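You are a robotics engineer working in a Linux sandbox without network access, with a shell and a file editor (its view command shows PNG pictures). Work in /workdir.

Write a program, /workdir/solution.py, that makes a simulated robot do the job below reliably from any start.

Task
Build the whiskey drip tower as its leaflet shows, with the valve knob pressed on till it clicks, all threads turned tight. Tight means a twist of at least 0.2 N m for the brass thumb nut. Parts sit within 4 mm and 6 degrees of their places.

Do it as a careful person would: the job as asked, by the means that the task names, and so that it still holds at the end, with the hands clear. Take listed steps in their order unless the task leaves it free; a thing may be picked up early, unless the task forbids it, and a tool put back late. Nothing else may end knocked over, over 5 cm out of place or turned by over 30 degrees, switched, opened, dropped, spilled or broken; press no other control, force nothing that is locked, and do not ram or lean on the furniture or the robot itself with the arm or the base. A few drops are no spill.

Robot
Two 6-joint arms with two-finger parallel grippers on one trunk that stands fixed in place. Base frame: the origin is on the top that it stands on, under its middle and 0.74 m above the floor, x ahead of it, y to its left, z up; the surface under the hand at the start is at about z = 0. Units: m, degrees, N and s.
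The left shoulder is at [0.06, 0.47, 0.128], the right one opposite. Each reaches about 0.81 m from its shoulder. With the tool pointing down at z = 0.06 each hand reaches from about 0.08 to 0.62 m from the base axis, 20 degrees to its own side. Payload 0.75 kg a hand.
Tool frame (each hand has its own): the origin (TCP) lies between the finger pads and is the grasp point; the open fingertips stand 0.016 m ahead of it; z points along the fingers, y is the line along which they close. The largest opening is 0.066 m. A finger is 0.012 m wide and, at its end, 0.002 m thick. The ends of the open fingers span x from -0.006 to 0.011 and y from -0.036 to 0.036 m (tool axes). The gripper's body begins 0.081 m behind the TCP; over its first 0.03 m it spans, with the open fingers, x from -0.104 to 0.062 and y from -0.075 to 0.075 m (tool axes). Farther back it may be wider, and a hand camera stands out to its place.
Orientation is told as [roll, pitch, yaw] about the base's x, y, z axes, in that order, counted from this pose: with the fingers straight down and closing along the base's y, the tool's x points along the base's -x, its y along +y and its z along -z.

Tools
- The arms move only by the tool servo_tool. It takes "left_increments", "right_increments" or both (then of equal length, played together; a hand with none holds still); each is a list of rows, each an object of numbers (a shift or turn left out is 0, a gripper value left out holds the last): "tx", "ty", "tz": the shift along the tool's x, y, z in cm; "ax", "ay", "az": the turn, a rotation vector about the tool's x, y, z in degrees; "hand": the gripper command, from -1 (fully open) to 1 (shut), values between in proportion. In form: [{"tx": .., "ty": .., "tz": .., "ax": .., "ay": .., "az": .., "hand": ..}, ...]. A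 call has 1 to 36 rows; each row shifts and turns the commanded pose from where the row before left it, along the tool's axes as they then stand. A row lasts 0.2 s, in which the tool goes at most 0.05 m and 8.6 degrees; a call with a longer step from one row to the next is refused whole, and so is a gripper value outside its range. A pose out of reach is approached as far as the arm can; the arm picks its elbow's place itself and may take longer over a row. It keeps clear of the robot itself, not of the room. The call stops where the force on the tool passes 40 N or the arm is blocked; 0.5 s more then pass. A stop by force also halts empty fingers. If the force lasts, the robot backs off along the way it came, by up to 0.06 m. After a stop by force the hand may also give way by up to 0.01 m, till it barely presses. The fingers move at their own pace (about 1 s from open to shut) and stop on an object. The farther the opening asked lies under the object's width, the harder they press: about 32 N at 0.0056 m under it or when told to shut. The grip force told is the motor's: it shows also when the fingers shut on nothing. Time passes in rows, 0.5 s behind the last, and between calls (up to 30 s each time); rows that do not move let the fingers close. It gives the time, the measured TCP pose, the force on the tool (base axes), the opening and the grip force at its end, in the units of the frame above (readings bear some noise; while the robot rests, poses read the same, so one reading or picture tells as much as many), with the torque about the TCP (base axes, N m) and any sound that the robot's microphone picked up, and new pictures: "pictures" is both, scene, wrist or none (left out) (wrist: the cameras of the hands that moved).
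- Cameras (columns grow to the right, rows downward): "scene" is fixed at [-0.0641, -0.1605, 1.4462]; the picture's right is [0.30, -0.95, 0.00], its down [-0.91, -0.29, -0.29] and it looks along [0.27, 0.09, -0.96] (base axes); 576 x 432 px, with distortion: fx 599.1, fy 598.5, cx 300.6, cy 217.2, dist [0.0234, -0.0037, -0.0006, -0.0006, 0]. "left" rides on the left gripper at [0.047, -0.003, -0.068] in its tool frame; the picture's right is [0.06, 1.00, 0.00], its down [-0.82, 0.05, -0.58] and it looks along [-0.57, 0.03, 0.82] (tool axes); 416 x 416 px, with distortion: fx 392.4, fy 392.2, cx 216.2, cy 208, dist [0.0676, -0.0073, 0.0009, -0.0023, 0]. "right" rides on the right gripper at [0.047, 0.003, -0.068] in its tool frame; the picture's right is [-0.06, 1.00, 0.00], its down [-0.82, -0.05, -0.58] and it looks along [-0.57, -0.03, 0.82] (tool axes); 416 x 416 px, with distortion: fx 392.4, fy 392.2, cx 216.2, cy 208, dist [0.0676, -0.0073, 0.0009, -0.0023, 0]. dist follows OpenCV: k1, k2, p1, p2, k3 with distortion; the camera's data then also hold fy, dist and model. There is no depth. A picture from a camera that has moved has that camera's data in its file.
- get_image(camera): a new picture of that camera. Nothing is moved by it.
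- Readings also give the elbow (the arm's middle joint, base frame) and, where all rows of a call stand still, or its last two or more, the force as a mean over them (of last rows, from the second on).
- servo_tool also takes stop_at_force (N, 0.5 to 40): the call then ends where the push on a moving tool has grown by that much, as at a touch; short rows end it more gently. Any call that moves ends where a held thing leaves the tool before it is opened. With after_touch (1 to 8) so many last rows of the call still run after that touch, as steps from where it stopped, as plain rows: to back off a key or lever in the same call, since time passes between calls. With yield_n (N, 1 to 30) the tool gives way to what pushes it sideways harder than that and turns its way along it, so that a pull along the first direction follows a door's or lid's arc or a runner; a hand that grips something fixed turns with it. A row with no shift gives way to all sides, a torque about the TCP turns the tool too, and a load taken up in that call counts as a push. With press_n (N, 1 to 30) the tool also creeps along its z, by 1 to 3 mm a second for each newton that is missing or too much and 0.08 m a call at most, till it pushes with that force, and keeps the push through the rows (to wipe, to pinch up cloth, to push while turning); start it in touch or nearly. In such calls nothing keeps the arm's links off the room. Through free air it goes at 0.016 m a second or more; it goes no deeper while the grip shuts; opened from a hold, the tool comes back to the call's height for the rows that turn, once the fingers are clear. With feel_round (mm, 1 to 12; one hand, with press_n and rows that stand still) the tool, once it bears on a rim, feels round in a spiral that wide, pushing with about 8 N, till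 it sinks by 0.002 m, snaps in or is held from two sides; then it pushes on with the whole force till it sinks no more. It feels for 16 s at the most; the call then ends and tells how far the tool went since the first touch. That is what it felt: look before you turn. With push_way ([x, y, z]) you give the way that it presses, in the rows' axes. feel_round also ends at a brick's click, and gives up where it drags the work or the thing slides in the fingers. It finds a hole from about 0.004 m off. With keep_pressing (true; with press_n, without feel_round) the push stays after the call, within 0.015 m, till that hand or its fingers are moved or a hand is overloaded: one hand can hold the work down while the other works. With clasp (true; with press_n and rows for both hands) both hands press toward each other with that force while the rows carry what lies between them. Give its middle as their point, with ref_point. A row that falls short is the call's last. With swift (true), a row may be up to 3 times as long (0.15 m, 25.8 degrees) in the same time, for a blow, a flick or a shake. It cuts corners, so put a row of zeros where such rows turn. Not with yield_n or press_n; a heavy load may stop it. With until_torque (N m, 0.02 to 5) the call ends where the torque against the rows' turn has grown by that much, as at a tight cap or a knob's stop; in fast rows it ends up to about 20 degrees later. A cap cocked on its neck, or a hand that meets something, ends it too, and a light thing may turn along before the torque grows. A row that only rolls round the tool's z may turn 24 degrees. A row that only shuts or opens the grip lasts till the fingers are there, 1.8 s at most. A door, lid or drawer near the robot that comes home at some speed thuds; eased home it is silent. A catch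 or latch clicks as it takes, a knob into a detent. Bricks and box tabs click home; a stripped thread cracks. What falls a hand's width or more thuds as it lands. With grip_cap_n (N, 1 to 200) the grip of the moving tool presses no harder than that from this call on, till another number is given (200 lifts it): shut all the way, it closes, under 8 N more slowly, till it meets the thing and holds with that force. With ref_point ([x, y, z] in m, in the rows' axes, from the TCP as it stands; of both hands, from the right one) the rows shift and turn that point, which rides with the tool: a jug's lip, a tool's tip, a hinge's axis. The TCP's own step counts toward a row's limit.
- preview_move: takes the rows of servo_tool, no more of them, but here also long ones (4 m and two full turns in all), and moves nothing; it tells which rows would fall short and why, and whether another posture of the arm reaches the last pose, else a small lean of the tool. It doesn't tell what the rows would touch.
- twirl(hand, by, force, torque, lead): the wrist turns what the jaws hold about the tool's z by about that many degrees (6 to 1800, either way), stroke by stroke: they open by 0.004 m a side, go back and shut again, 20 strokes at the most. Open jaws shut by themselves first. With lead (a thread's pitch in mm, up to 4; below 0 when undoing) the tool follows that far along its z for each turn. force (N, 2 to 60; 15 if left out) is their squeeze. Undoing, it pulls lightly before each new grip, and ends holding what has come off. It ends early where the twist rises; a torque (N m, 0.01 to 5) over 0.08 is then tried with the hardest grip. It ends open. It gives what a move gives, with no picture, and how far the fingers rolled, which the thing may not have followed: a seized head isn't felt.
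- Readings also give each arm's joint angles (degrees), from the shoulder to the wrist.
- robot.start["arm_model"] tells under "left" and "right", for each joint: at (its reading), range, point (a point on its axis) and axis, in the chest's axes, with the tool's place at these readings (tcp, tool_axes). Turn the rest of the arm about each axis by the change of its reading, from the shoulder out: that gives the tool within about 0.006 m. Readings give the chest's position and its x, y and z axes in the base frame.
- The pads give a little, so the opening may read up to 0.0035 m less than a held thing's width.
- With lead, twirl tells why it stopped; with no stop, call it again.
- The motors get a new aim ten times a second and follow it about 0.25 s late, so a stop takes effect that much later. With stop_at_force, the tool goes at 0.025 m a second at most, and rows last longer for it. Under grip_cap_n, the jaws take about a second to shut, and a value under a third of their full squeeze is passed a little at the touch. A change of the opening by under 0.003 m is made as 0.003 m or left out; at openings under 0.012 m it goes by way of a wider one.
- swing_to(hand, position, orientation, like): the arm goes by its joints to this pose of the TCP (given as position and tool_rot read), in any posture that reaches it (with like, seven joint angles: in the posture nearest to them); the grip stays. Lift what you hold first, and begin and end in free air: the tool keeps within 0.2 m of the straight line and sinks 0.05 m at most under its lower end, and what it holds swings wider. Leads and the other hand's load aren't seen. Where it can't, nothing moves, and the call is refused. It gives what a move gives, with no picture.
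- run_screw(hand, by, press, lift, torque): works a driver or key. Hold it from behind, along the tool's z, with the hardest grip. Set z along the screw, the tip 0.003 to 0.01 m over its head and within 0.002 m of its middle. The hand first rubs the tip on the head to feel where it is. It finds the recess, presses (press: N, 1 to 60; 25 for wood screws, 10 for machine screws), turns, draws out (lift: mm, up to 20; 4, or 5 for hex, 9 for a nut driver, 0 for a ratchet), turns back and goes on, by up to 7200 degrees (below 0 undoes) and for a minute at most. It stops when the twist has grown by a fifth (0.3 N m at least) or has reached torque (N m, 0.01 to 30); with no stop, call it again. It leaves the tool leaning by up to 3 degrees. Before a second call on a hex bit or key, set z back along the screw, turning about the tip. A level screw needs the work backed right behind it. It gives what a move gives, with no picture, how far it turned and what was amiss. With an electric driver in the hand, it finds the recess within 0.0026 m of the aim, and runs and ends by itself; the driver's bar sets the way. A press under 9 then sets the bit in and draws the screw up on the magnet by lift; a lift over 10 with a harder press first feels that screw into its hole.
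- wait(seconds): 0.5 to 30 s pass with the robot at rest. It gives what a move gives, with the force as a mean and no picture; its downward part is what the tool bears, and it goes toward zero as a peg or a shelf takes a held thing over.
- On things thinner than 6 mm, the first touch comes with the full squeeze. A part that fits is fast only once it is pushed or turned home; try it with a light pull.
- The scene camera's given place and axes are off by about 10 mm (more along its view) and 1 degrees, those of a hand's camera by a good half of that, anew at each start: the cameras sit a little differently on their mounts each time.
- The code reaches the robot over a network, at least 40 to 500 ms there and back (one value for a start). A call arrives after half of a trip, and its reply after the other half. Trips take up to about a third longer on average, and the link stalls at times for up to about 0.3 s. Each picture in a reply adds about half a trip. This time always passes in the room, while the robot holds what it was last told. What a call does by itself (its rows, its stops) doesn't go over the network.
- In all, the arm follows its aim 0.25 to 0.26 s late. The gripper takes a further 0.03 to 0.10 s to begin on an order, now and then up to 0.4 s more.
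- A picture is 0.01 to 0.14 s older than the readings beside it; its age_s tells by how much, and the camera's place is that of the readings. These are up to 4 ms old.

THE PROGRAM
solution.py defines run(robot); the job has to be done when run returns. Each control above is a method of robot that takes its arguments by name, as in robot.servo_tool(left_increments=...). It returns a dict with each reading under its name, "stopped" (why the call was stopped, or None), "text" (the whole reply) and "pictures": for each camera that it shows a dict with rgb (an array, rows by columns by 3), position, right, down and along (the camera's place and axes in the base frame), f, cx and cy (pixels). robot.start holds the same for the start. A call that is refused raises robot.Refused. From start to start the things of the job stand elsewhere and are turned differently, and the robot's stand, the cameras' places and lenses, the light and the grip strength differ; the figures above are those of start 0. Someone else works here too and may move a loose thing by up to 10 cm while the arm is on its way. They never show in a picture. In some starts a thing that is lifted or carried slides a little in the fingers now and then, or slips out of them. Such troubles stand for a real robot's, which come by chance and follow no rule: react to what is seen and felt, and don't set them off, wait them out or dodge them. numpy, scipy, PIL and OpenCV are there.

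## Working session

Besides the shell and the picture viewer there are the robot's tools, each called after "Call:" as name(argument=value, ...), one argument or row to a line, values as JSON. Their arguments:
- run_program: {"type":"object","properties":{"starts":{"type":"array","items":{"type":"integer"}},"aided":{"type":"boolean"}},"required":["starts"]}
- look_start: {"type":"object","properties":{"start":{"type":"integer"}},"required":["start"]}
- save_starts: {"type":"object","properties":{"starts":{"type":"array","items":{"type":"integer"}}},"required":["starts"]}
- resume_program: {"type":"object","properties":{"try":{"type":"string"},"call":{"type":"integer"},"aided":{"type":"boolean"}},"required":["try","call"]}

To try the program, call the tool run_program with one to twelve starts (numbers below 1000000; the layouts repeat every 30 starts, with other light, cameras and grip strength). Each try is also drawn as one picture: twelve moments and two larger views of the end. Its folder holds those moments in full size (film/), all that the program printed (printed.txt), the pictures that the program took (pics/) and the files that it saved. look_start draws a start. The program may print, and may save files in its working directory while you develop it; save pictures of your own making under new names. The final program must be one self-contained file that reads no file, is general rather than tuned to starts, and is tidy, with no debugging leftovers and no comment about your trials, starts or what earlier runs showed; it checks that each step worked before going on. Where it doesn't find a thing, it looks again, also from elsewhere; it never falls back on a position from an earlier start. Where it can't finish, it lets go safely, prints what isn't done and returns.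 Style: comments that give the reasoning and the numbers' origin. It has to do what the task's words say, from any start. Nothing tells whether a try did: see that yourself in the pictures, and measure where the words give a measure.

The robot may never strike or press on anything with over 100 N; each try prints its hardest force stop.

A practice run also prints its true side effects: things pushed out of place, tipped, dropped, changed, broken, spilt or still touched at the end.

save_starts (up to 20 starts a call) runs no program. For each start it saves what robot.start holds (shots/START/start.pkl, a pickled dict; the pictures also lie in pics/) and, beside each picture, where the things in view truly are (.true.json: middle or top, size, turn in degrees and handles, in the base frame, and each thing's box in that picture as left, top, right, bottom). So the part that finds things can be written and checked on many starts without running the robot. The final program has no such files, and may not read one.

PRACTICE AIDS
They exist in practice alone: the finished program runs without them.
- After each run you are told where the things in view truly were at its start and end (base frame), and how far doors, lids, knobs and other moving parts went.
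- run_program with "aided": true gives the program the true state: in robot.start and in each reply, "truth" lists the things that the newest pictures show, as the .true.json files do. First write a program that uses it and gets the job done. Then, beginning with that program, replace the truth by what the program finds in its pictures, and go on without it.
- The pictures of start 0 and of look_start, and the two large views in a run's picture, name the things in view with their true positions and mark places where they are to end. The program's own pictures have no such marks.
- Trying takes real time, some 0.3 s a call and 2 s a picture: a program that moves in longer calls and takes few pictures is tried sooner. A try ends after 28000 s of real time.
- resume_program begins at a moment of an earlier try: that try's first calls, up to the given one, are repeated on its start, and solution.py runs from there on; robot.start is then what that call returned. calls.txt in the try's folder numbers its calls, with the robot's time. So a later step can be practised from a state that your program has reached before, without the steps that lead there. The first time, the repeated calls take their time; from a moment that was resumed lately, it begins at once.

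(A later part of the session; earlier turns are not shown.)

Call:
run_program(
  starts=[60,61,62,63,64,65,67,68,69,70,73,77],
)

```text
start 60: the program ran to its end; ended at 1510 s after 722 calls; force stops 1, the hardest at 49 N; side effects: none; picture: runs/040_start60/film.png
truly, at the start (base frame, m): tower foot middle [0.407, 0.013, 0.125], turned -86.0 degrees; catch flask middle [0.223, -0.374, 0.039], turned 129.0 degrees; short copper spacer middle [0.275, 0.175, 0.052], turned -90.0 degrees; long black spacer middle [0.325, 0.2, 0.062], turned -90.0 degrees; short copper spacer middle [0.275, 0.225, 0.052], turned -90.0 degrees; long black spacer middle [0.325, 0.25, 0.062], turned -90.0 degrees; short copper spacer middle [0.275, 0.275, 0.052], turned -90.0 degrees; long black spacer middle [0.325, 0.3, 0.062], turned -90.0 degrees; walnut tower deck middle [0.458, 0.366, 0.024], turned -90.0 degrees; walnut tower deck middle [0.458, 0.214, 0.024], turned -90.0 degrees; clear spice jar middle [0.164, -0.242, 0.035], turned 119.0 degrees; stem filter middle [0.201, -0.002, 0.039], turned -81.0 degrees; spice basket middle [0.302, -0.145, 0.036], turned 157.0 degrees; drip spreader middle [0.638, -0.372, 0.008], turned -95.0 degrees; amber whiskey tank middle [0.179, -0.106, 0.041], turned -107.0 degrees; valve rod middle [0.49, -0.27, 0.057], turned -90.0 degrees
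truly, at the end (base frame, m): tower foot middle [0.407, 0.012, 0.125], turned -86.0 degrees; catch flask middle [0.402, 0.013, 0.052], turned 84.0 degrees; long black spacer middle [0.325, 0.2, 0.062], turned -90.0 degrees; short copper spacer middle [0.358, 0.063, 0.062], turned -113.0 degrees; long black spacer middle [0.325, 0.25, 0.062], turned -90.0 degrees; short copper spacer middle [0.367, -0.046, 0.062], turned -139.0 degrees; long black spacer middle [0.325, 0.3, 0.062], turned -90.0 degrees; walnut tower deck middle [0.41, 0.012, 0.11], turned -86.0 degrees; walnut tower deck middle [0.458, 0.214, 0.024], turned -90.0 degrees; clear spice jar middle [0.39, -0.27, 0.051], turned -104.0 degrees; stem filter middle [0.201, -0.002, 0.039], turned -81.0 degrees; spice basket middle [0.302, -0.145, 0.036], turned 157.0 degrees; drip spreader middle [0.638, -0.372, 0.008], turned -95.0 degrees; amber whiskey tank middle [0.179, -0.106, 0.041], turned -107.0 degrees; valve rod middle [0.49, -0.27, 0.057], turned -90.0 degrees; tank lid middle [0.309, -0.39, 0.018], turned -102.0 degrees

start 61: the program ran to its end; ended at 1828 s after 942 calls; force stops 0; side effects: none; picture: runs/040_start61/film.png
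truly, at the start (base frame, m): tower foot middle [0.36, -0.059, 0.125], turned 89.0 degrees; catch flask middle [0.196, -0.179, 0.042], turned 159.0 degrees; short copper spacer middle [0.225, 0.125, 0.052], turned -90.0 degrees; long black spacer middle [0.275, 0.15, 0.062], turned -90.0 degrees; short copper spacer middle [0.225, 0.175, 0.052], turned -90.0 degrees; long black spacer middle [0.275, 0.2, 0.062], turned -90.0 degrees; short copper spacer middle [0.225, 0.225, 0.052], turned -90.0 degrees; long black spacer middle [0.275, 0.25, 0.062], turned -90.0 degrees; walnut tower deck middle [0.408, 0.316, 0.024], turned -90.0 degrees; walnut tower deck middle [0.408, 0.164, 0.024], turned -90.0 degrees; clear spice jar middle [0.396, -0.255, 0.043], turned 51.0 degrees; stem filter middle [0.265, -0.51, 0.039], turned -141.0 degrees; spice basket middle [0.257, -0.342, 0.036], turned 89.0 degrees; drip spreader middle [0.529, -0.442, 0.008], turned 86.0 degrees; amber whiskey tank middle [0.13, -0.033, 0.041], turned 114.0 degrees; valve rod middle [0.431, -0.319, 0.057], turned -90.0 degrees
truly, at the end (base frame, m): tower foot middle [0.36, -0.06, 0.125], turned 89.0 degrees; short copper spacer middle [0.31, -0.059, 0.062], turned -122.0 degrees; long black spacer middle [0.309, -0.058, 0.168], turned -13.0 degrees; walnut tower deck middle [0.357, -0.06, 0.11], turned 89.0 degrees; walnut tower deck middle [0.358, -0.06, 0.226], turned 89.0 degrees; stem filter middle [0.364, -0.062, 0.157], turned 60.0 degrees; drip spreader middle [0.363, -0.062, 0.186], turned -120.0 degrees; amber whiskey tank middle [0.13, -0.033, 0.041], turned 114.0 degrees; valve rod middle [0.431, -0.319, 0.057], turned -90.0 degrees; tank lid middle [0.369, -0.365, 0.018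], turned 169.0 degrees; brass thumb nut middle [0.208, 0.023, 0.008], turned 180.0 degrees; brass thumb nut middle [0.052, 0.242, 0.008], turned 154.0 degrees; brass thumb nut middle [0.31, -0.058, 0.245], turned -94.0 degrees; valve knob middle [0.21, -0.427, 0.017], turned -174.0 degrees; tower glass board middle [0.331, -0.319, 0.016], turned -90.0 degrees; tower frame board middle [0.34, 0.24, 0.017], turned -90.0 degrees

start 62: the program ran to its end; ended at 5272 s after 2303 calls; force stops 0; side effects: none; picture: runs/040_start62/film.png
truly, at the start (base frame, m): tower foot middle [0.369, -0.007, 0.125], turned -94.0 degrees; catch flask middle [0.294, -0.273, 0.042], turned -168.0 degrees; short copper spacer middle [0.275, 0.175, 0.052], turned -90.0 degrees; long black spacer middle [0.325, 0.2, 0.062], turned -90.0 degrees; short copper spacer middle [0.275, 0.225, 0.052], turned -90.0 degrees; long black spacer middle [0.325, 0.25, 0.062], turned -90.0 degrees; short copper spacer middle [0.275, 0.275, 0.052], turned -90.0 degrees; long black spacer middle [0.325, 0.3, 0.062], turned -90.0 degrees; walnut tower deck middle [0.458, 0.366, 0.024], turned -90.0 degrees; walnut tower deck middle [0.458, 0.214, 0.024], turned -90.0 degrees; clear spice jar middle [0.194, -0.01, 0.035], turned 159.0 degrees; stem filter middle [0.557, -0.354, 0.044], turned -114.0 degrees; spice basket middle [0.184, -0.099, 0.028], turned 10.0 degrees; drip spreader middle [0.221, -0.38, 0.013], turned -133.0 degrees; amber whiskey tank middle [0.198, -0.274, 0.041], turned 42.0 degrees; valve rod middle [0.49, -0.27, 0.057], turned -90.0 degrees
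truly, at the end (base frame, m): tower foot middle [0.377, -0.017, 0.125], turned -101.0 degrees; short copper spacer middle [0.343, 0.046, 0.062], turned -124.0 degrees; long black spacer middle [0.343, 0.046, 0.168], turned 132.0 degrees; short copper spacer middle [0.322, -0.063, 0.062], turned -154.0 degrees; long black spacer middle [0.322, -0.062, 0.168], turned -154.0 degrees; walnut tower deck middle [0.379, -0.017, 0.11], turned -101.0 degrees; walnut tower deck middle [0.379, -0.016, 0.226], turned -101.0 degrees; clear spice jar middle [0.372, -0.015, 0.127], turned 111.0 degrees; amber whiskey tank middle [0.371, -0.016, 0.249], turned 133.0 degrees; valve rod middle [0.37, -0.015, 0.268], turned -80.0 degrees; tank lid middle [0.37, -0.015, 0.292], turned 112.0 degrees; brass thumb nut middle [0.343, 0.046, 0.237], turned -142.0 degrees; brass thumb nut middle [0.322, -0.062, 0.237], turned 56.0 degrees; brass thumb nut middle [0.426, -0.026, 0.237], turned 19.0 degrees; valve knob middle [0.281, -0.187, 0.017], turned -122.0 degrees; tower frame board middle [0.39, 0.29, 0.017], turned -90.0 degrees

start 63: the program ran to its end; ended at 1446 s after 733 calls; force stops 0; side effects: none; picture: runs/040_start63/film.png
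truly, at the start (base frame, m): tower foot middle [0.375, 0.01, 0.125], turned -90.0 degrees; catch flask middle [0.092, -0.178, 0.034], turned 109.0 degrees; short copper spacer middle [0.275, 0.175, 0.052], turned -90.0 degrees; long black spacer middle [0.325, 0.2, 0.062], turned -90.0 degrees; short copper spacer middle [0.275, 0.225, 0.052], turned -90.0 degrees; long black spacer middle [0.325, 0.25, 0.062], turned -90.0 degrees; short copper spacer middle [0.275, 0.275, 0.052], turned -90.0 degrees; long black spacer middle [0.325, 0.3, 0.062], turned -90.0 degrees; walnut tower deck middle [0.458, 0.366, 0.024], turned -90.0 degrees; walnut tower deck middle [0.458, 0.214, 0.024], turned -90.0 degrees; clear spice jar middle [0.215, -0.029, 0.035], turned -83.0 degrees; stem filter middle [0.502, -0.042, 0.039], turned 116.0 degrees; spice basket middle [0.556, -0.341, 0.033], turned 72.0 degrees; drip spreader middle [0.39, -0.353, 0.016], turned -141.0 degrees; amber whiskey tank middle [0.402, -0.22, 0.052], turned -23.0 degrees; valve rod middle [0.49, -0.27, 0.057], turned -90.0 degrees
truly, at the end (base frame, m): tower foot middle [0.375, 0.01, 0.125], turned -90.0 degrees; catch flask middle [0.37, 0.011, 0.052], turned -173.0 degrees; long black spacer middle [0.325, 0.2, 0.062], turned -90.0 degrees; short copper spacer middle [0.33, 0.065, 0.062], turned -110.0 degrees; long black spacer middle [0.325, 0.25, 0.062], turned -90.0 degrees; short copper spacer middle [0.33, -0.045, 0.062], turned -159.0 degrees; long black spacer middle [0.325, 0.3, 0.062], turned -90.0 degrees; walnut tower deck middle [0.377, 0.01, 0.11], turned -90.0 degrees; walnut tower deck middle [0.458, 0.214, 0.024], turned -90.0 degrees; clear spice jar middle [0.368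, 0.011, 0.127], turned -72.0 degrees; stem filter middle [0.196, -0.127, 0.039], turned 107.0 degrees; spice basket middle [0.2, -0.127, 0.034], turned 42.0 degrees; drip spreader middle [0.39, -0.353, 0.016], turned -141.0 degrees; amber whiskey tank middle [0.403, -0.22, 0.051], turned -23.0 degrees; valve rod middle [0.49, -0.27, 0.057], turned -90.0 degrees; tank lid middle [0.423, -0.491, 0.01], turned -75.0 degrees
While letting go: the spice basket is not where it was

start 64: the program ran to its end; ended at 795 s after 392 calls; force stops 0; side effects: none; picture: runs/040_start64/film.png
truly, at the start (base frame, m): tower foot middle [0.349, 0.004, 0.125], turned -80.0 degrees; catch flask middle [0.305, -0.213, 0.042], turned -25.0 degrees; short copper spacer middle [0.248, 0.208, 0.052], turned -86.0 degrees; long black spacer middle [0.296, 0.236, 0.062], turned -86.0 degrees; short copper spacer middle [0.244, 0.257, 0.052], turned -86.0 degrees; long black spacer middle [0.292, 0.286, 0.062], turned -86.0 degrees; short copper spacer middle [0.241, 0.307, 0.052], turned -86.0 degrees; long black spacer middle [0.289, 0.336, 0.062], turned -86.0 degrees; walnut tower deck middle [0.416, 0.411, 0.024], turned -86.0 degrees; walnut tower deck middle [0.427, 0.259, 0.024], turned -86.0 degrees; clear spice jar middle [0.39, -0.17, 0.045], turned -90.0 degrees; stem filter middle [0.394, -0.331, 0.047], turned 135.0 degrees; spice basket middle [0.568, -0.295, 0.032], turned -145.0 degrees; drip spreader middle [0.152, -0.063, 0.008], turned 133.0 degrees; amber whiskey tank middle [0.079, -0.185, 0.041], turned -169.0 degrees; valve rod middle [0.49, -0.27, 0.057], turned -90.0 degrees
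truly, at the end (base frame, m): tower foot middle [0.349, 0.004, 0.125], turned -80.0 degrees; catch flask middle [0.345, 0.005, 0.052], turned 111.0 degrees; short copper spacer middle [0.399, 0.013, 0.062], turned 162.0 degrees; long black spacer middle [0.296, 0.236, 0.062], turned -86.0 degrees; short copper spacer middle [0.296, 0.05, 0.062], turned -119.0 degrees; long black spacer middle [0.292, 0.286, 0.062], turned -86.0 degrees; short copper spacer middle [0.315, -0.058, 0.062], turned -152.0 degrees; long black spacer middle [0.289, 0.336, 0.062], turned -86.0 degrees; walnut tower deck middle [0.416, 0.411, 0.024], turned -86.0 degrees; walnut tower deck middle [0.352, 0.004, 0.11], turned -80.0 degrees; clear spice jar middle [0.39, -0.271, 0.045], turned -120.0 degrees; stem filter middle [0.394, -0.331, 0.047], turned 135.0 degrees; spice basket middle [0.568, -0.295, 0.032], turned -145.0 degrees; drip spreader middle [0.152, -0.063, 0.008], turned 133.0 degrees; amber whiskey tank middle [0.079, -0.185, 0.041], turned -169.0 degrees; valve rod middle [0.49, -0.27, 0.057], turned -90.0 degrees

start 65: the program ran to its end; ended at 1931 s after 853 calls; force stops 0; side effects: none; picture: runs/040_start65/film.png
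truly, at the start (base frame, m): tower foot middle [0.378, 0.007, 0.125], turned -106.0 degrees; catch flask middle [0.107, -0.187, 0.034], turned 20.0 degrees; short copper spacer middle [0.275, 0.175, 0.052], turned -90.0 degrees; long black spacer middle [0.325, 0.2, 0.062], turned -90.0 degrees; short copper spacer middle [0.275, 0.225, 0.052], turned -90.0 degrees; long black spacer middle [0.325, 0.25, 0.062], turned -90.0 degrees; short copper spacer middle [0.275, 0.275, 0.052], turned -90.0 degrees; long black spacer middle [0.325, 0.3, 0.062], turned -90.0 degrees; walnut tower deck middle [0.458, 0.366, 0.024], turned -90.0 degrees; walnut tower deck middle [0.458, 0.214, 0.024], turned -90.0 degrees; clear spice jar middle [0.226, 0.045, 0.035], turned 105.0 degrees; stem filter middle [0.449, -0.2, 0.047], turned -165.0 degrees; spice basket middle [0.442, -0.482, 0.028], turned -175.0 degrees; drip spreader middle [0.119, -0.049, 0.008], turned 119.0 degrees; amber whiskey tank middle [0.566, -0.351, 0.041], turned -170.0 degrees; valve rod middle [0.49, -0.27, 0.057], turned -90.0 degrees
truly, at the end (base frame, m): tower foot middle [0.378, 0.007, 0.125], turned -105.0 degrees; short copper spacer middle [0.35, 0.071, 0.062], turned 139.0 degrees; long black spacer middle [0.35, 0.071, 0.168], turned -111.0 degrees; short copper spacer middle [0.32, -0.035, 0.062], turned -136.0 degrees; long black spacer middle [0.32, -0.035, 0.168], turned -157.0 degrees; walnut tower deck middle [0.381, 0.005, 0.11], turned -105.0 degrees; walnut tower deck middle [0.38, 0.005, 0.226], turned -106.0 degrees; stem filter middle [0.374, 0.006, 0.157], turned -48.0 degrees; drip spreader middle [0.373, 0.006, 0.187], turned -124.0 degrees; amber whiskey tank middle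 [0.566, -0.351, 0.041], turned -170.0 degrees; valve rod middle [0.49, -0.27, 0.057], turned -90.0 degrees; tank lid middle [0.313, -0.165, 0.018], turned 121.0 degrees; brass thumb nut middle [0.256, 0.416, 0.016], turned 66.0 degrees; brass thumb nut middle [0.426, -0.007, 0.245], turned 80.0 degrees; brass thumb nut middle [0.348, 0.478, 0.008], turned -126.0 degrees; valve knob middle [0.65, -0.382, 0.009], turned -4.0 degrees

start 67: the program ran to its end; ended at 3044 s after 1443 calls; force stops 0; side effects: to nut3 on the floor; picture: runs/040_start67/film.png
truly, at the start (base frame, m): tower foot middle [0.369, 0.011, 0.125], turned -87.0 degrees; catch flask middle [0.259, -0.189, 0.042], turned 158.0 degrees; short copper spacer middle [0.218, 0.176, 0.052], turned -94.0 degrees; long black spacer middle [0.27, 0.198, 0.062], turned -94.0 degrees; short copper spacer middle [0.221, 0.226, 0.052], turned -94.0 degrees; long black spacer middle [0.273, 0.248, 0.062], turned -94.0 degrees; short copper spacer middle [0.225, 0.276, 0.052], turned -94.0 degrees; long black spacer middle [0.277, 0.298, 0.062], turned -94.0 degrees; walnut tower deck middle [0.413, 0.354, 0.024], turned -94.0 degrees; walnut tower deck middle [0.403, 0.203, 0.024], turned -94.0 degrees; clear spice jar middle [0.518, -0.324, 0.043], turned -97.0 degrees; stem filter middle [0.349, -0.131, 0.047], turned 177.0 degrees; spice basket middle [0.533, -0.407, 0.036], turned -26.0 degrees; drip spreader middle [0.109, -0.337, 0.008], turned -162.0 degrees; amber whiskey tank middle [0.226, -0.011, 0.041], turned -83.0 degrees; valve rod middle [0.49, -0.27, 0.057], turned -90.0 degrees
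truly, at the end (base frame, m): tower foot middle [0.374, 0.019, 0.125], turned -82.0 degrees; short copper spacer middle [0.323, 0.068, 0.062], turned 132.0 degrees; long black spacer middle [0.322, 0.068, 0.168], turned 139.0 degrees; short copper spacer middle [0.337, -0.042, 0.062], turned -167.0 degrees; long black spacer middle [0.337, -0.041, 0.168], turned -156.0 degrees; walnut tower deck middle [0.377, 0.019, 0.11], turned -82.0 degrees; walnut tower deck middle [0.377, 0.02, 0.226], turned -82.0 degrees; stem filter middle [0.371, 0.019, 0.157], turned -166.0 degrees; drip spreader middle [0.37, 0.02, 0.186], turned -41.0 degrees; amber whiskey tank middle [0.226, -0.011, 0.041], turned -83.0 degrees; valve rod middle [0.49, -0.27, 0.057], turned -90.0 degrees; tank lid middle [0.476, -0.189, 0.018], turned -88.0 degrees; brass thumb nut middle [0.322, 0.068, 0.237], turned 14.0 degrees; brass thumb nut middle [0.424, 0.026, 0.237], turned 80.0 degrees; valve knob middle [0.483, -0.037, 0.009], turned 94.0 degrees; tower frame board middle [0.341, 0.283, 0.017], turned -94.0 degrees

start 68: the program ran to its end; ended at 4235 s after 2024 calls; force stops 0; side effects: none; picture: runs/040_start68/film.png
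truly, at the start (base frame, m): tower foot middle [0.381, 0.018, 0.125], turned -77.0 degrees; catch flask middle [0.371, -0.329, 0.042], turned 47.0 degrees; short copper spacer middle [0.275, 0.175, 0.052], turned -90.0 degrees; long black spacer middle [0.325, 0.2, 0.062], turned -90.0 degrees; short copper spacer middle [0.275, 0.225, 0.052], turned -90.0 degrees; long black spacer middle [0.325, 0.25, 0.062], turned -90.0 degrees; short copper spacer middle [0.275, 0.275, 0.052], turned -90.0 degrees; long black spacer middle [0.325, 0.3, 0.062], turned -90.0 degrees; walnut tower deck middle [0.458, 0.366, 0.024], turned -90.0 degrees; walnut tower deck middle [0.458, 0.214, 0.024], turned -90.0 degrees; clear spice jar middle [0.39, -0.17, 0.045], turned -90.0 degrees; stem filter middle [0.095, -0.124, 0.039], turned 119.0 degrees; spice basket middle [0.253, -0.364, 0.036], turned 91.0 degrees; drip spreader middle [0.492, -0.398, 0.016], turned 144.0 degrees; amber whiskey tank middle [0.154, 0.061, 0.041], turned -67.0 degrees; valve rod middle [0.49, -0.27, 0.057], turned -90.0 degrees
truly, at the end (base frame, m): tower foot middle [0.384, 0.025, 0.125], turned -73.0 degrees; short copper spacer middle [0.325, 0.064, 0.062], turned 132.0 degrees; long black spacer middle [0.325, 0.064, 0.168], turned 131.0 degrees; short copper spacer middle [0.358, -0.042, 0.062], turned -133.0 degrees; long black spacer middle [0.357, -0.041, 0.168], turned 175.0 degrees; walnut tower deck middle [0.386, 0.026, 0.11], turned -73.0 degrees; walnut tower deck middle [0.386, 0.026, 0.226], turned -73.0 degrees; clear spice jar middle [0.381, 0.022, 0.127], turned -1.0 degrees; amber whiskey tank middle [0.378, 0.023, 0.249], turned -4.0 degrees; valve rod middle [0.378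, 0.022, 0.268], turned -19.0 degrees; tank lid middle [0.378, 0.022, 0.292], turned 49.0 degrees; brass thumb nut middle [0.358, -0.041, 0.237], turned -151.0 degrees; brass thumb nut middle [0.325, 0.064, 0.237], turned 124.0 degrees; brass thumb nut middle [0.432, 0.039, 0.237], turned 138.0 degrees; tower frame board middle [0.39, 0.297, 0.017], turned -92.0 degrees; tower glass board middle [0.39, -0.27, 0.016], turned -90.0 degrees

start 69: the program ran to its end; ended at 2250 s after 1248 calls; force stops 3, the hardest at 44 N; side effects: none; picture: runs/040_start69/film.png
truly, at the start (base frame, m): tower foot middle [0.225, 0.007, 0.125], turned 2.0 degrees; catch flask middle [0.242, -0.35, 0.042], turned -155.0 degrees; short copper spacer middle [0.275, 0.175, 0.052], turned -90.0 degrees; long black spacer middle [0.325, 0.2, 0.062], turned -90.0 degrees; short copper spacer middle [0.275, 0.225, 0.052], turned -90.0 degrees; long black spacer middle [0.325, 0.25, 0.062], turned -90.0 degrees; short copper spacer middle [0.275, 0.275, 0.052], turned -90.0 degrees; long black spacer middle [0.325, 0.3, 0.062], turned -90.0 degrees; walnut tower deck middle [0.458, 0.366, 0.024], turned -90.0 degrees; walnut tower deck middle [0.458, 0.214, 0.024], turned -90.0 degrees; clear spice jar middle [0.449, -0.05, 0.035], turned 14.0 degrees; stem filter middle [0.44, -0.215, 0.047], turned -132.0 degrees; spice basket middle [0.612, -0.325, 0.028], turned -1.0 degrees; drip spreader middle [0.222, -0.467, 0.008], turned 83.0 degrees; amber whiskey tank middle [0.276, -0.205, 0.049], turned -3.0 degrees; valve rod middle [0.49, -0.27, 0.057], turned -90.0 degrees
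truly, at the end (base frame, m): tower foot middle [0.225, 0.007, 0.125], turned 2.0 degrees; long black spacer middle [0.325, 0.2, 0.062], turned -90.0 degrees; short copper spacer middle [0.171, -0.04, 0.062], turned -161.0 degrees; long black spacer middle [0.325, 0.25, 0.062], turned -90.0 degrees; short copper spacer middle [0.282, -0.036, 0.062], turned 113.0 degrees; long black spacer middle [0.325, 0.3, 0.062], turned -90.0 degrees; walnut tower deck middle [0.225, 0.01, 0.234], turned 1.0 degrees; walnut tower deck middle [0.458, 0.214, 0.024], turned -90.0 degrees; clear spice jar middle [0.449, -0.05, 0.035], turned 14.0 degrees; stem filter middle [0.44, -0.215, 0.047], turned -132.0 degrees; spice basket middle [0.612, -0.325, 0.028], turned -1.0 degrees; drip spreader middle [0.222, -0.467, 0.008], turned 83.0 degrees; amber whiskey tank middle [0.276, -0.205, 0.049], turned -3.0 degrees; valve rod middle [0.49, -0.27, 0.057], turned -90.0 degrees; tank lid middle [0.453, -0.431, 0.015], turned 54.0 degrees; brass thumb nut middle [0.455, 0.035, 0.008], turned 42.0 degrees

start 70: the program ran to its end; ended at 895 s after 437 calls; force stops 0; side effects: none; picture: runs/040_start70/film.png
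truly, at the start (base frame, m): tower foot middle [0.381, 0.017, 0.125], turned -92.0 degrees; catch flask middle [0.311, -0.13, 0.042], turned -170.0 degrees; short copper spacer middle [0.275, 0.175, 0.052], turned -90.0 degrees; long black spacer middle [0.325, 0.2, 0.062], turned -90.0 degrees; short copper spacer middle [0.275, 0.225, 0.052], turned -90.0 degrees; long black spacer middle [0.325, 0.25, 0.062], turned -90.0 degrees; short copper spacer middle [0.275, 0.275, 0.052], turned -90.0 degrees; long black spacer middle [0.325, 0.3, 0.062], turned -90.0 degrees; walnut tower deck middle [0.458, 0.366, 0.024], turned -90.0 degrees; walnut tower deck middle [0.458, 0.214, 0.024], turned -90.0 degrees; clear spice jar middle [0.143, -0.053, 0.035], turned 163.0 degrees; stem filter middle [0.53, -0.387, 0.047], turned -3.0 degrees; spice basket middle [0.44, -0.352, 0.036], turned 179.0 degrees; drip spreader middle [0.217, -0.35, 0.012], turned -71.0 degrees; amber whiskey tank middle [0.119, -0.183, 0.041], turned 23.0 degrees; valve rod middle [0.49, -0.27, 0.057], turned -90.0 degrees
truly, at the end (base frame, m): tower foot middle [0.381, 0.017, 0.125], turned -92.0 degrees; catch flask middle [0.376, 0.016, 0.052], turned -167.0 degrees; long black spacer middle [0.325, 0.2, 0.062], turned -90.0 degrees; short copper spacer middle [0.338, 0.073, 0.062], turned -105.0 degrees; long black spacer middle [0.325, 0.25, 0.062], turned -90.0 degrees; short copper spacer middle [0.334, -0.036, 0.062], turned -159.0 degrees; long black spacer middle [0.325, 0.3, 0.062], turned -90.0 degrees; walnut tower deck middle [0.384, 0.017, 0.11], turned -92.0 degrees; walnut tower deck middle [0.458, 0.214, 0.024], turned -90.0 degrees; clear spice jar middle [0.375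, 0.016, 0.131], turned 41.0 degrees; stem filter middle [0.53, -0.387, 0.047], turned -3.0 degrees; spice basket middle [0.44, -0.352, 0.036], turned 179.0 degrees; drip spreader middle [0.217, -0.35, 0.012], turned -71.0 degrees; amber whiskey tank middle [0.119, -0.183, 0.041], turned 23.0 degrees; valve rod middle [0.49, -0.27, 0.057], turned -90.0 degrees; tank lid middle [0.307, -0.399, 0.018], turned -167.0 degrees

start 73: the program ran to its end; ended at 1654 s after 868 calls; force stops 0; side effects: none; picture: runs/040_start73/film.png
truly, at the start (base frame, m): tower foot middle [0.238, 0.003, 0.125], turned 79.0 degrees; catch flask middle [0.413, -0.337, 0.042], turned -120.0 degrees; short copper spacer middle [0.275, 0.175, 0.052], turned -90.0 degrees; long black spacer middle [0.325, 0.2, 0.062], turned -90.0 degrees; short copper spacer middle [0.275, 0.225, 0.052], turned -90.0 degrees; long black spacer middle [0.325, 0.25, 0.062], turned -90.0 degrees; short copper spacer middle [0.275, 0.275, 0.052], turned -90.0 degrees; long black spacer middle [0.325, 0.3, 0.062], turned -90.0 degrees; walnut tower deck middle [0.458, 0.366, 0.024], turned -90.0 degrees; walnut tower deck middle [0.458, 0.214, 0.024], turned -90.0 degrees; clear spice jar middle [0.423, 0.027, 0.035], turned -8.0 degrees; stem filter middle [0.322, -0.178, 0.047], turned -43.0 degrees; spice basket middle [0.249, -0.438, 0.033], turned -156.0 degrees; drip spreader middle [0.399, -0.473, 0.008], turned -131.0 degrees; amber whiskey tank middle [0.599, -0.437, 0.041], turned -10.0 degrees; valve rod middle [0.49, -0.27, 0.057], turned -90.0 degrees
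truly, at the end (base frame, m): tower foot middle [0.237, 0.003, 0.125], turned 78.0 degrees; short copper spacer middle [0.189, 0.013, 0.062], turned -134.0 degrees; long black spacer middle [0.189, 0.012, 0.168], turned -139.0 degrees; walnut tower deck middle [0.236, 0.003, 0.11], turned 78.0 degrees; walnut tower deck middle [0.236, 0.002, 0.226], turned 78.0 degrees; stem filter middle [0.244, 0.001, 0.157], turned -105.0 degrees; drip spreader middle [0.244, 0.002, 0.186], turned 71.0 degrees; amber whiskey tank middle [0.599, -0.437, 0.041], turned -10.0 degrees; valve rod middle [0.49, -0.27, 0.057], turned -90.0 degrees; tank lid middle [0.55, -0.306, 0.015], turned -117.0 degrees; brass thumb nut middle [0.156, 0.276, 0.008], turned -25.0 degrees; brass thumb nut middle [0.222, 0.365, 0.008], turned 42.0 degrees; brass thumb nut middle [0.188, 0.013, 0.245], turned -158.0 degrees; valve knob middle [0.602, -0.239, 0.009], turned 173.0 degrees; tower frame board middle [0.39, 0.29, 0.017], turned -90.0 degrees; tower glass board middle [0.39, -0.27, 0.016], turned -90.0 degrees

start 77: the program ran to its end; ended at 763 s after 351 calls; force stops 0; side effects: to shelf2 is still touched; picture: runs/040_start77/film.png
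truly, at the start (base frame, m): tower foot middle [0.434, -0.049, 0.125], turned -92.0 degrees; catch flask middle [0.658, -0.323, 0.034], turned 29.0 degrees; short copper spacer middle [0.262, 0.107, 0.052], turned -89.0 degrees; long black spacer middle [0.312, 0.133, 0.062], turned -89.0 degrees; short copper spacer middle [0.261, 0.157, 0.052], turned -89.0 degrees; long black spacer middle [0.31, 0.183, 0.062], turned -89.0 degrees; short copper spacer middle [0.26, 0.207, 0.052], turned -89.0 degrees; long black spacer middle [0.309, 0.233, 0.062], turned -89.0 degrees; walnut tower deck middle [0.441, 0.302, 0.024], turned -89.0 degrees; walnut tower deck middle [0.444, 0.15, 0.024], turned -89.0 degrees; clear spice jar middle [0.485, -0.261, 0.043], turned -157.0 degrees; stem filter middle [0.497, -0.366, 0.047], turned -174.0 degrees; spice basket middle [0.243, -0.072, 0.028], turned -34.0 degrees; drip spreader middle [0.261, -0.396, 0.016], turned 86.0 degrees; amber whiskey tank middle [0.144, -0.272, 0.041], turned 79.0 degrees; tank lid middle [0.323, -0.262, 0.018], turned -9.0 degrees
truly, at the end (base frame, m): tower foot middle [0.434, -0.049, 0.125], turned -92.0 degrees; catch flask middle [0.429, -0.05, 0.052], turned 98.0 degrees; short copper spacer middle [0.484, -0.05, 0.062], turned -100.0 degrees; long black spacer middle [0.312, 0.133, 0.062], turned -89.0 degrees; short copper spacer middle [0.392, 0.008, 0.062], turned -115.0 degrees; long black spacer middle [0.31, 0.183, 0.062], turned -89.0 degrees; short copper spacer middle [0.387, -0.101, 0.062], turned -52.0 degrees; long black spacer middle [0.309, 0.233, 0.062], turned -89.0 degrees; walnut tower deck middle [0.114, -0.138, 0.004], turned 178.0 degrees; walnut tower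 deck middle [0.444, 0.152, 0.061], turned -89.0 degrees; clear spice jar middle [0.485, -0.261, 0.043], turned -157.0 degrees; stem filter middle [0.497, -0.366, 0.047], turned -174.0 degrees; spice basket middle [0.243, -0.072, 0.028], turned -34.0 degrees; drip spreader middle [0.261, -0.396, 0.016], turned 86.0 degrees; amber whiskey tank middle [0.144, -0.272, 0.041], turned 79.0 degrees; valve rod middle [0.49, -0.32, 0.057], turned -90.0 degrees
While letting go: the walnut tower deck cannot be put there as it is held
While letting go: the walnut tower deck cannot be put there as it is held
While letting go: the walnut tower deck cannot be put there as it is held
```

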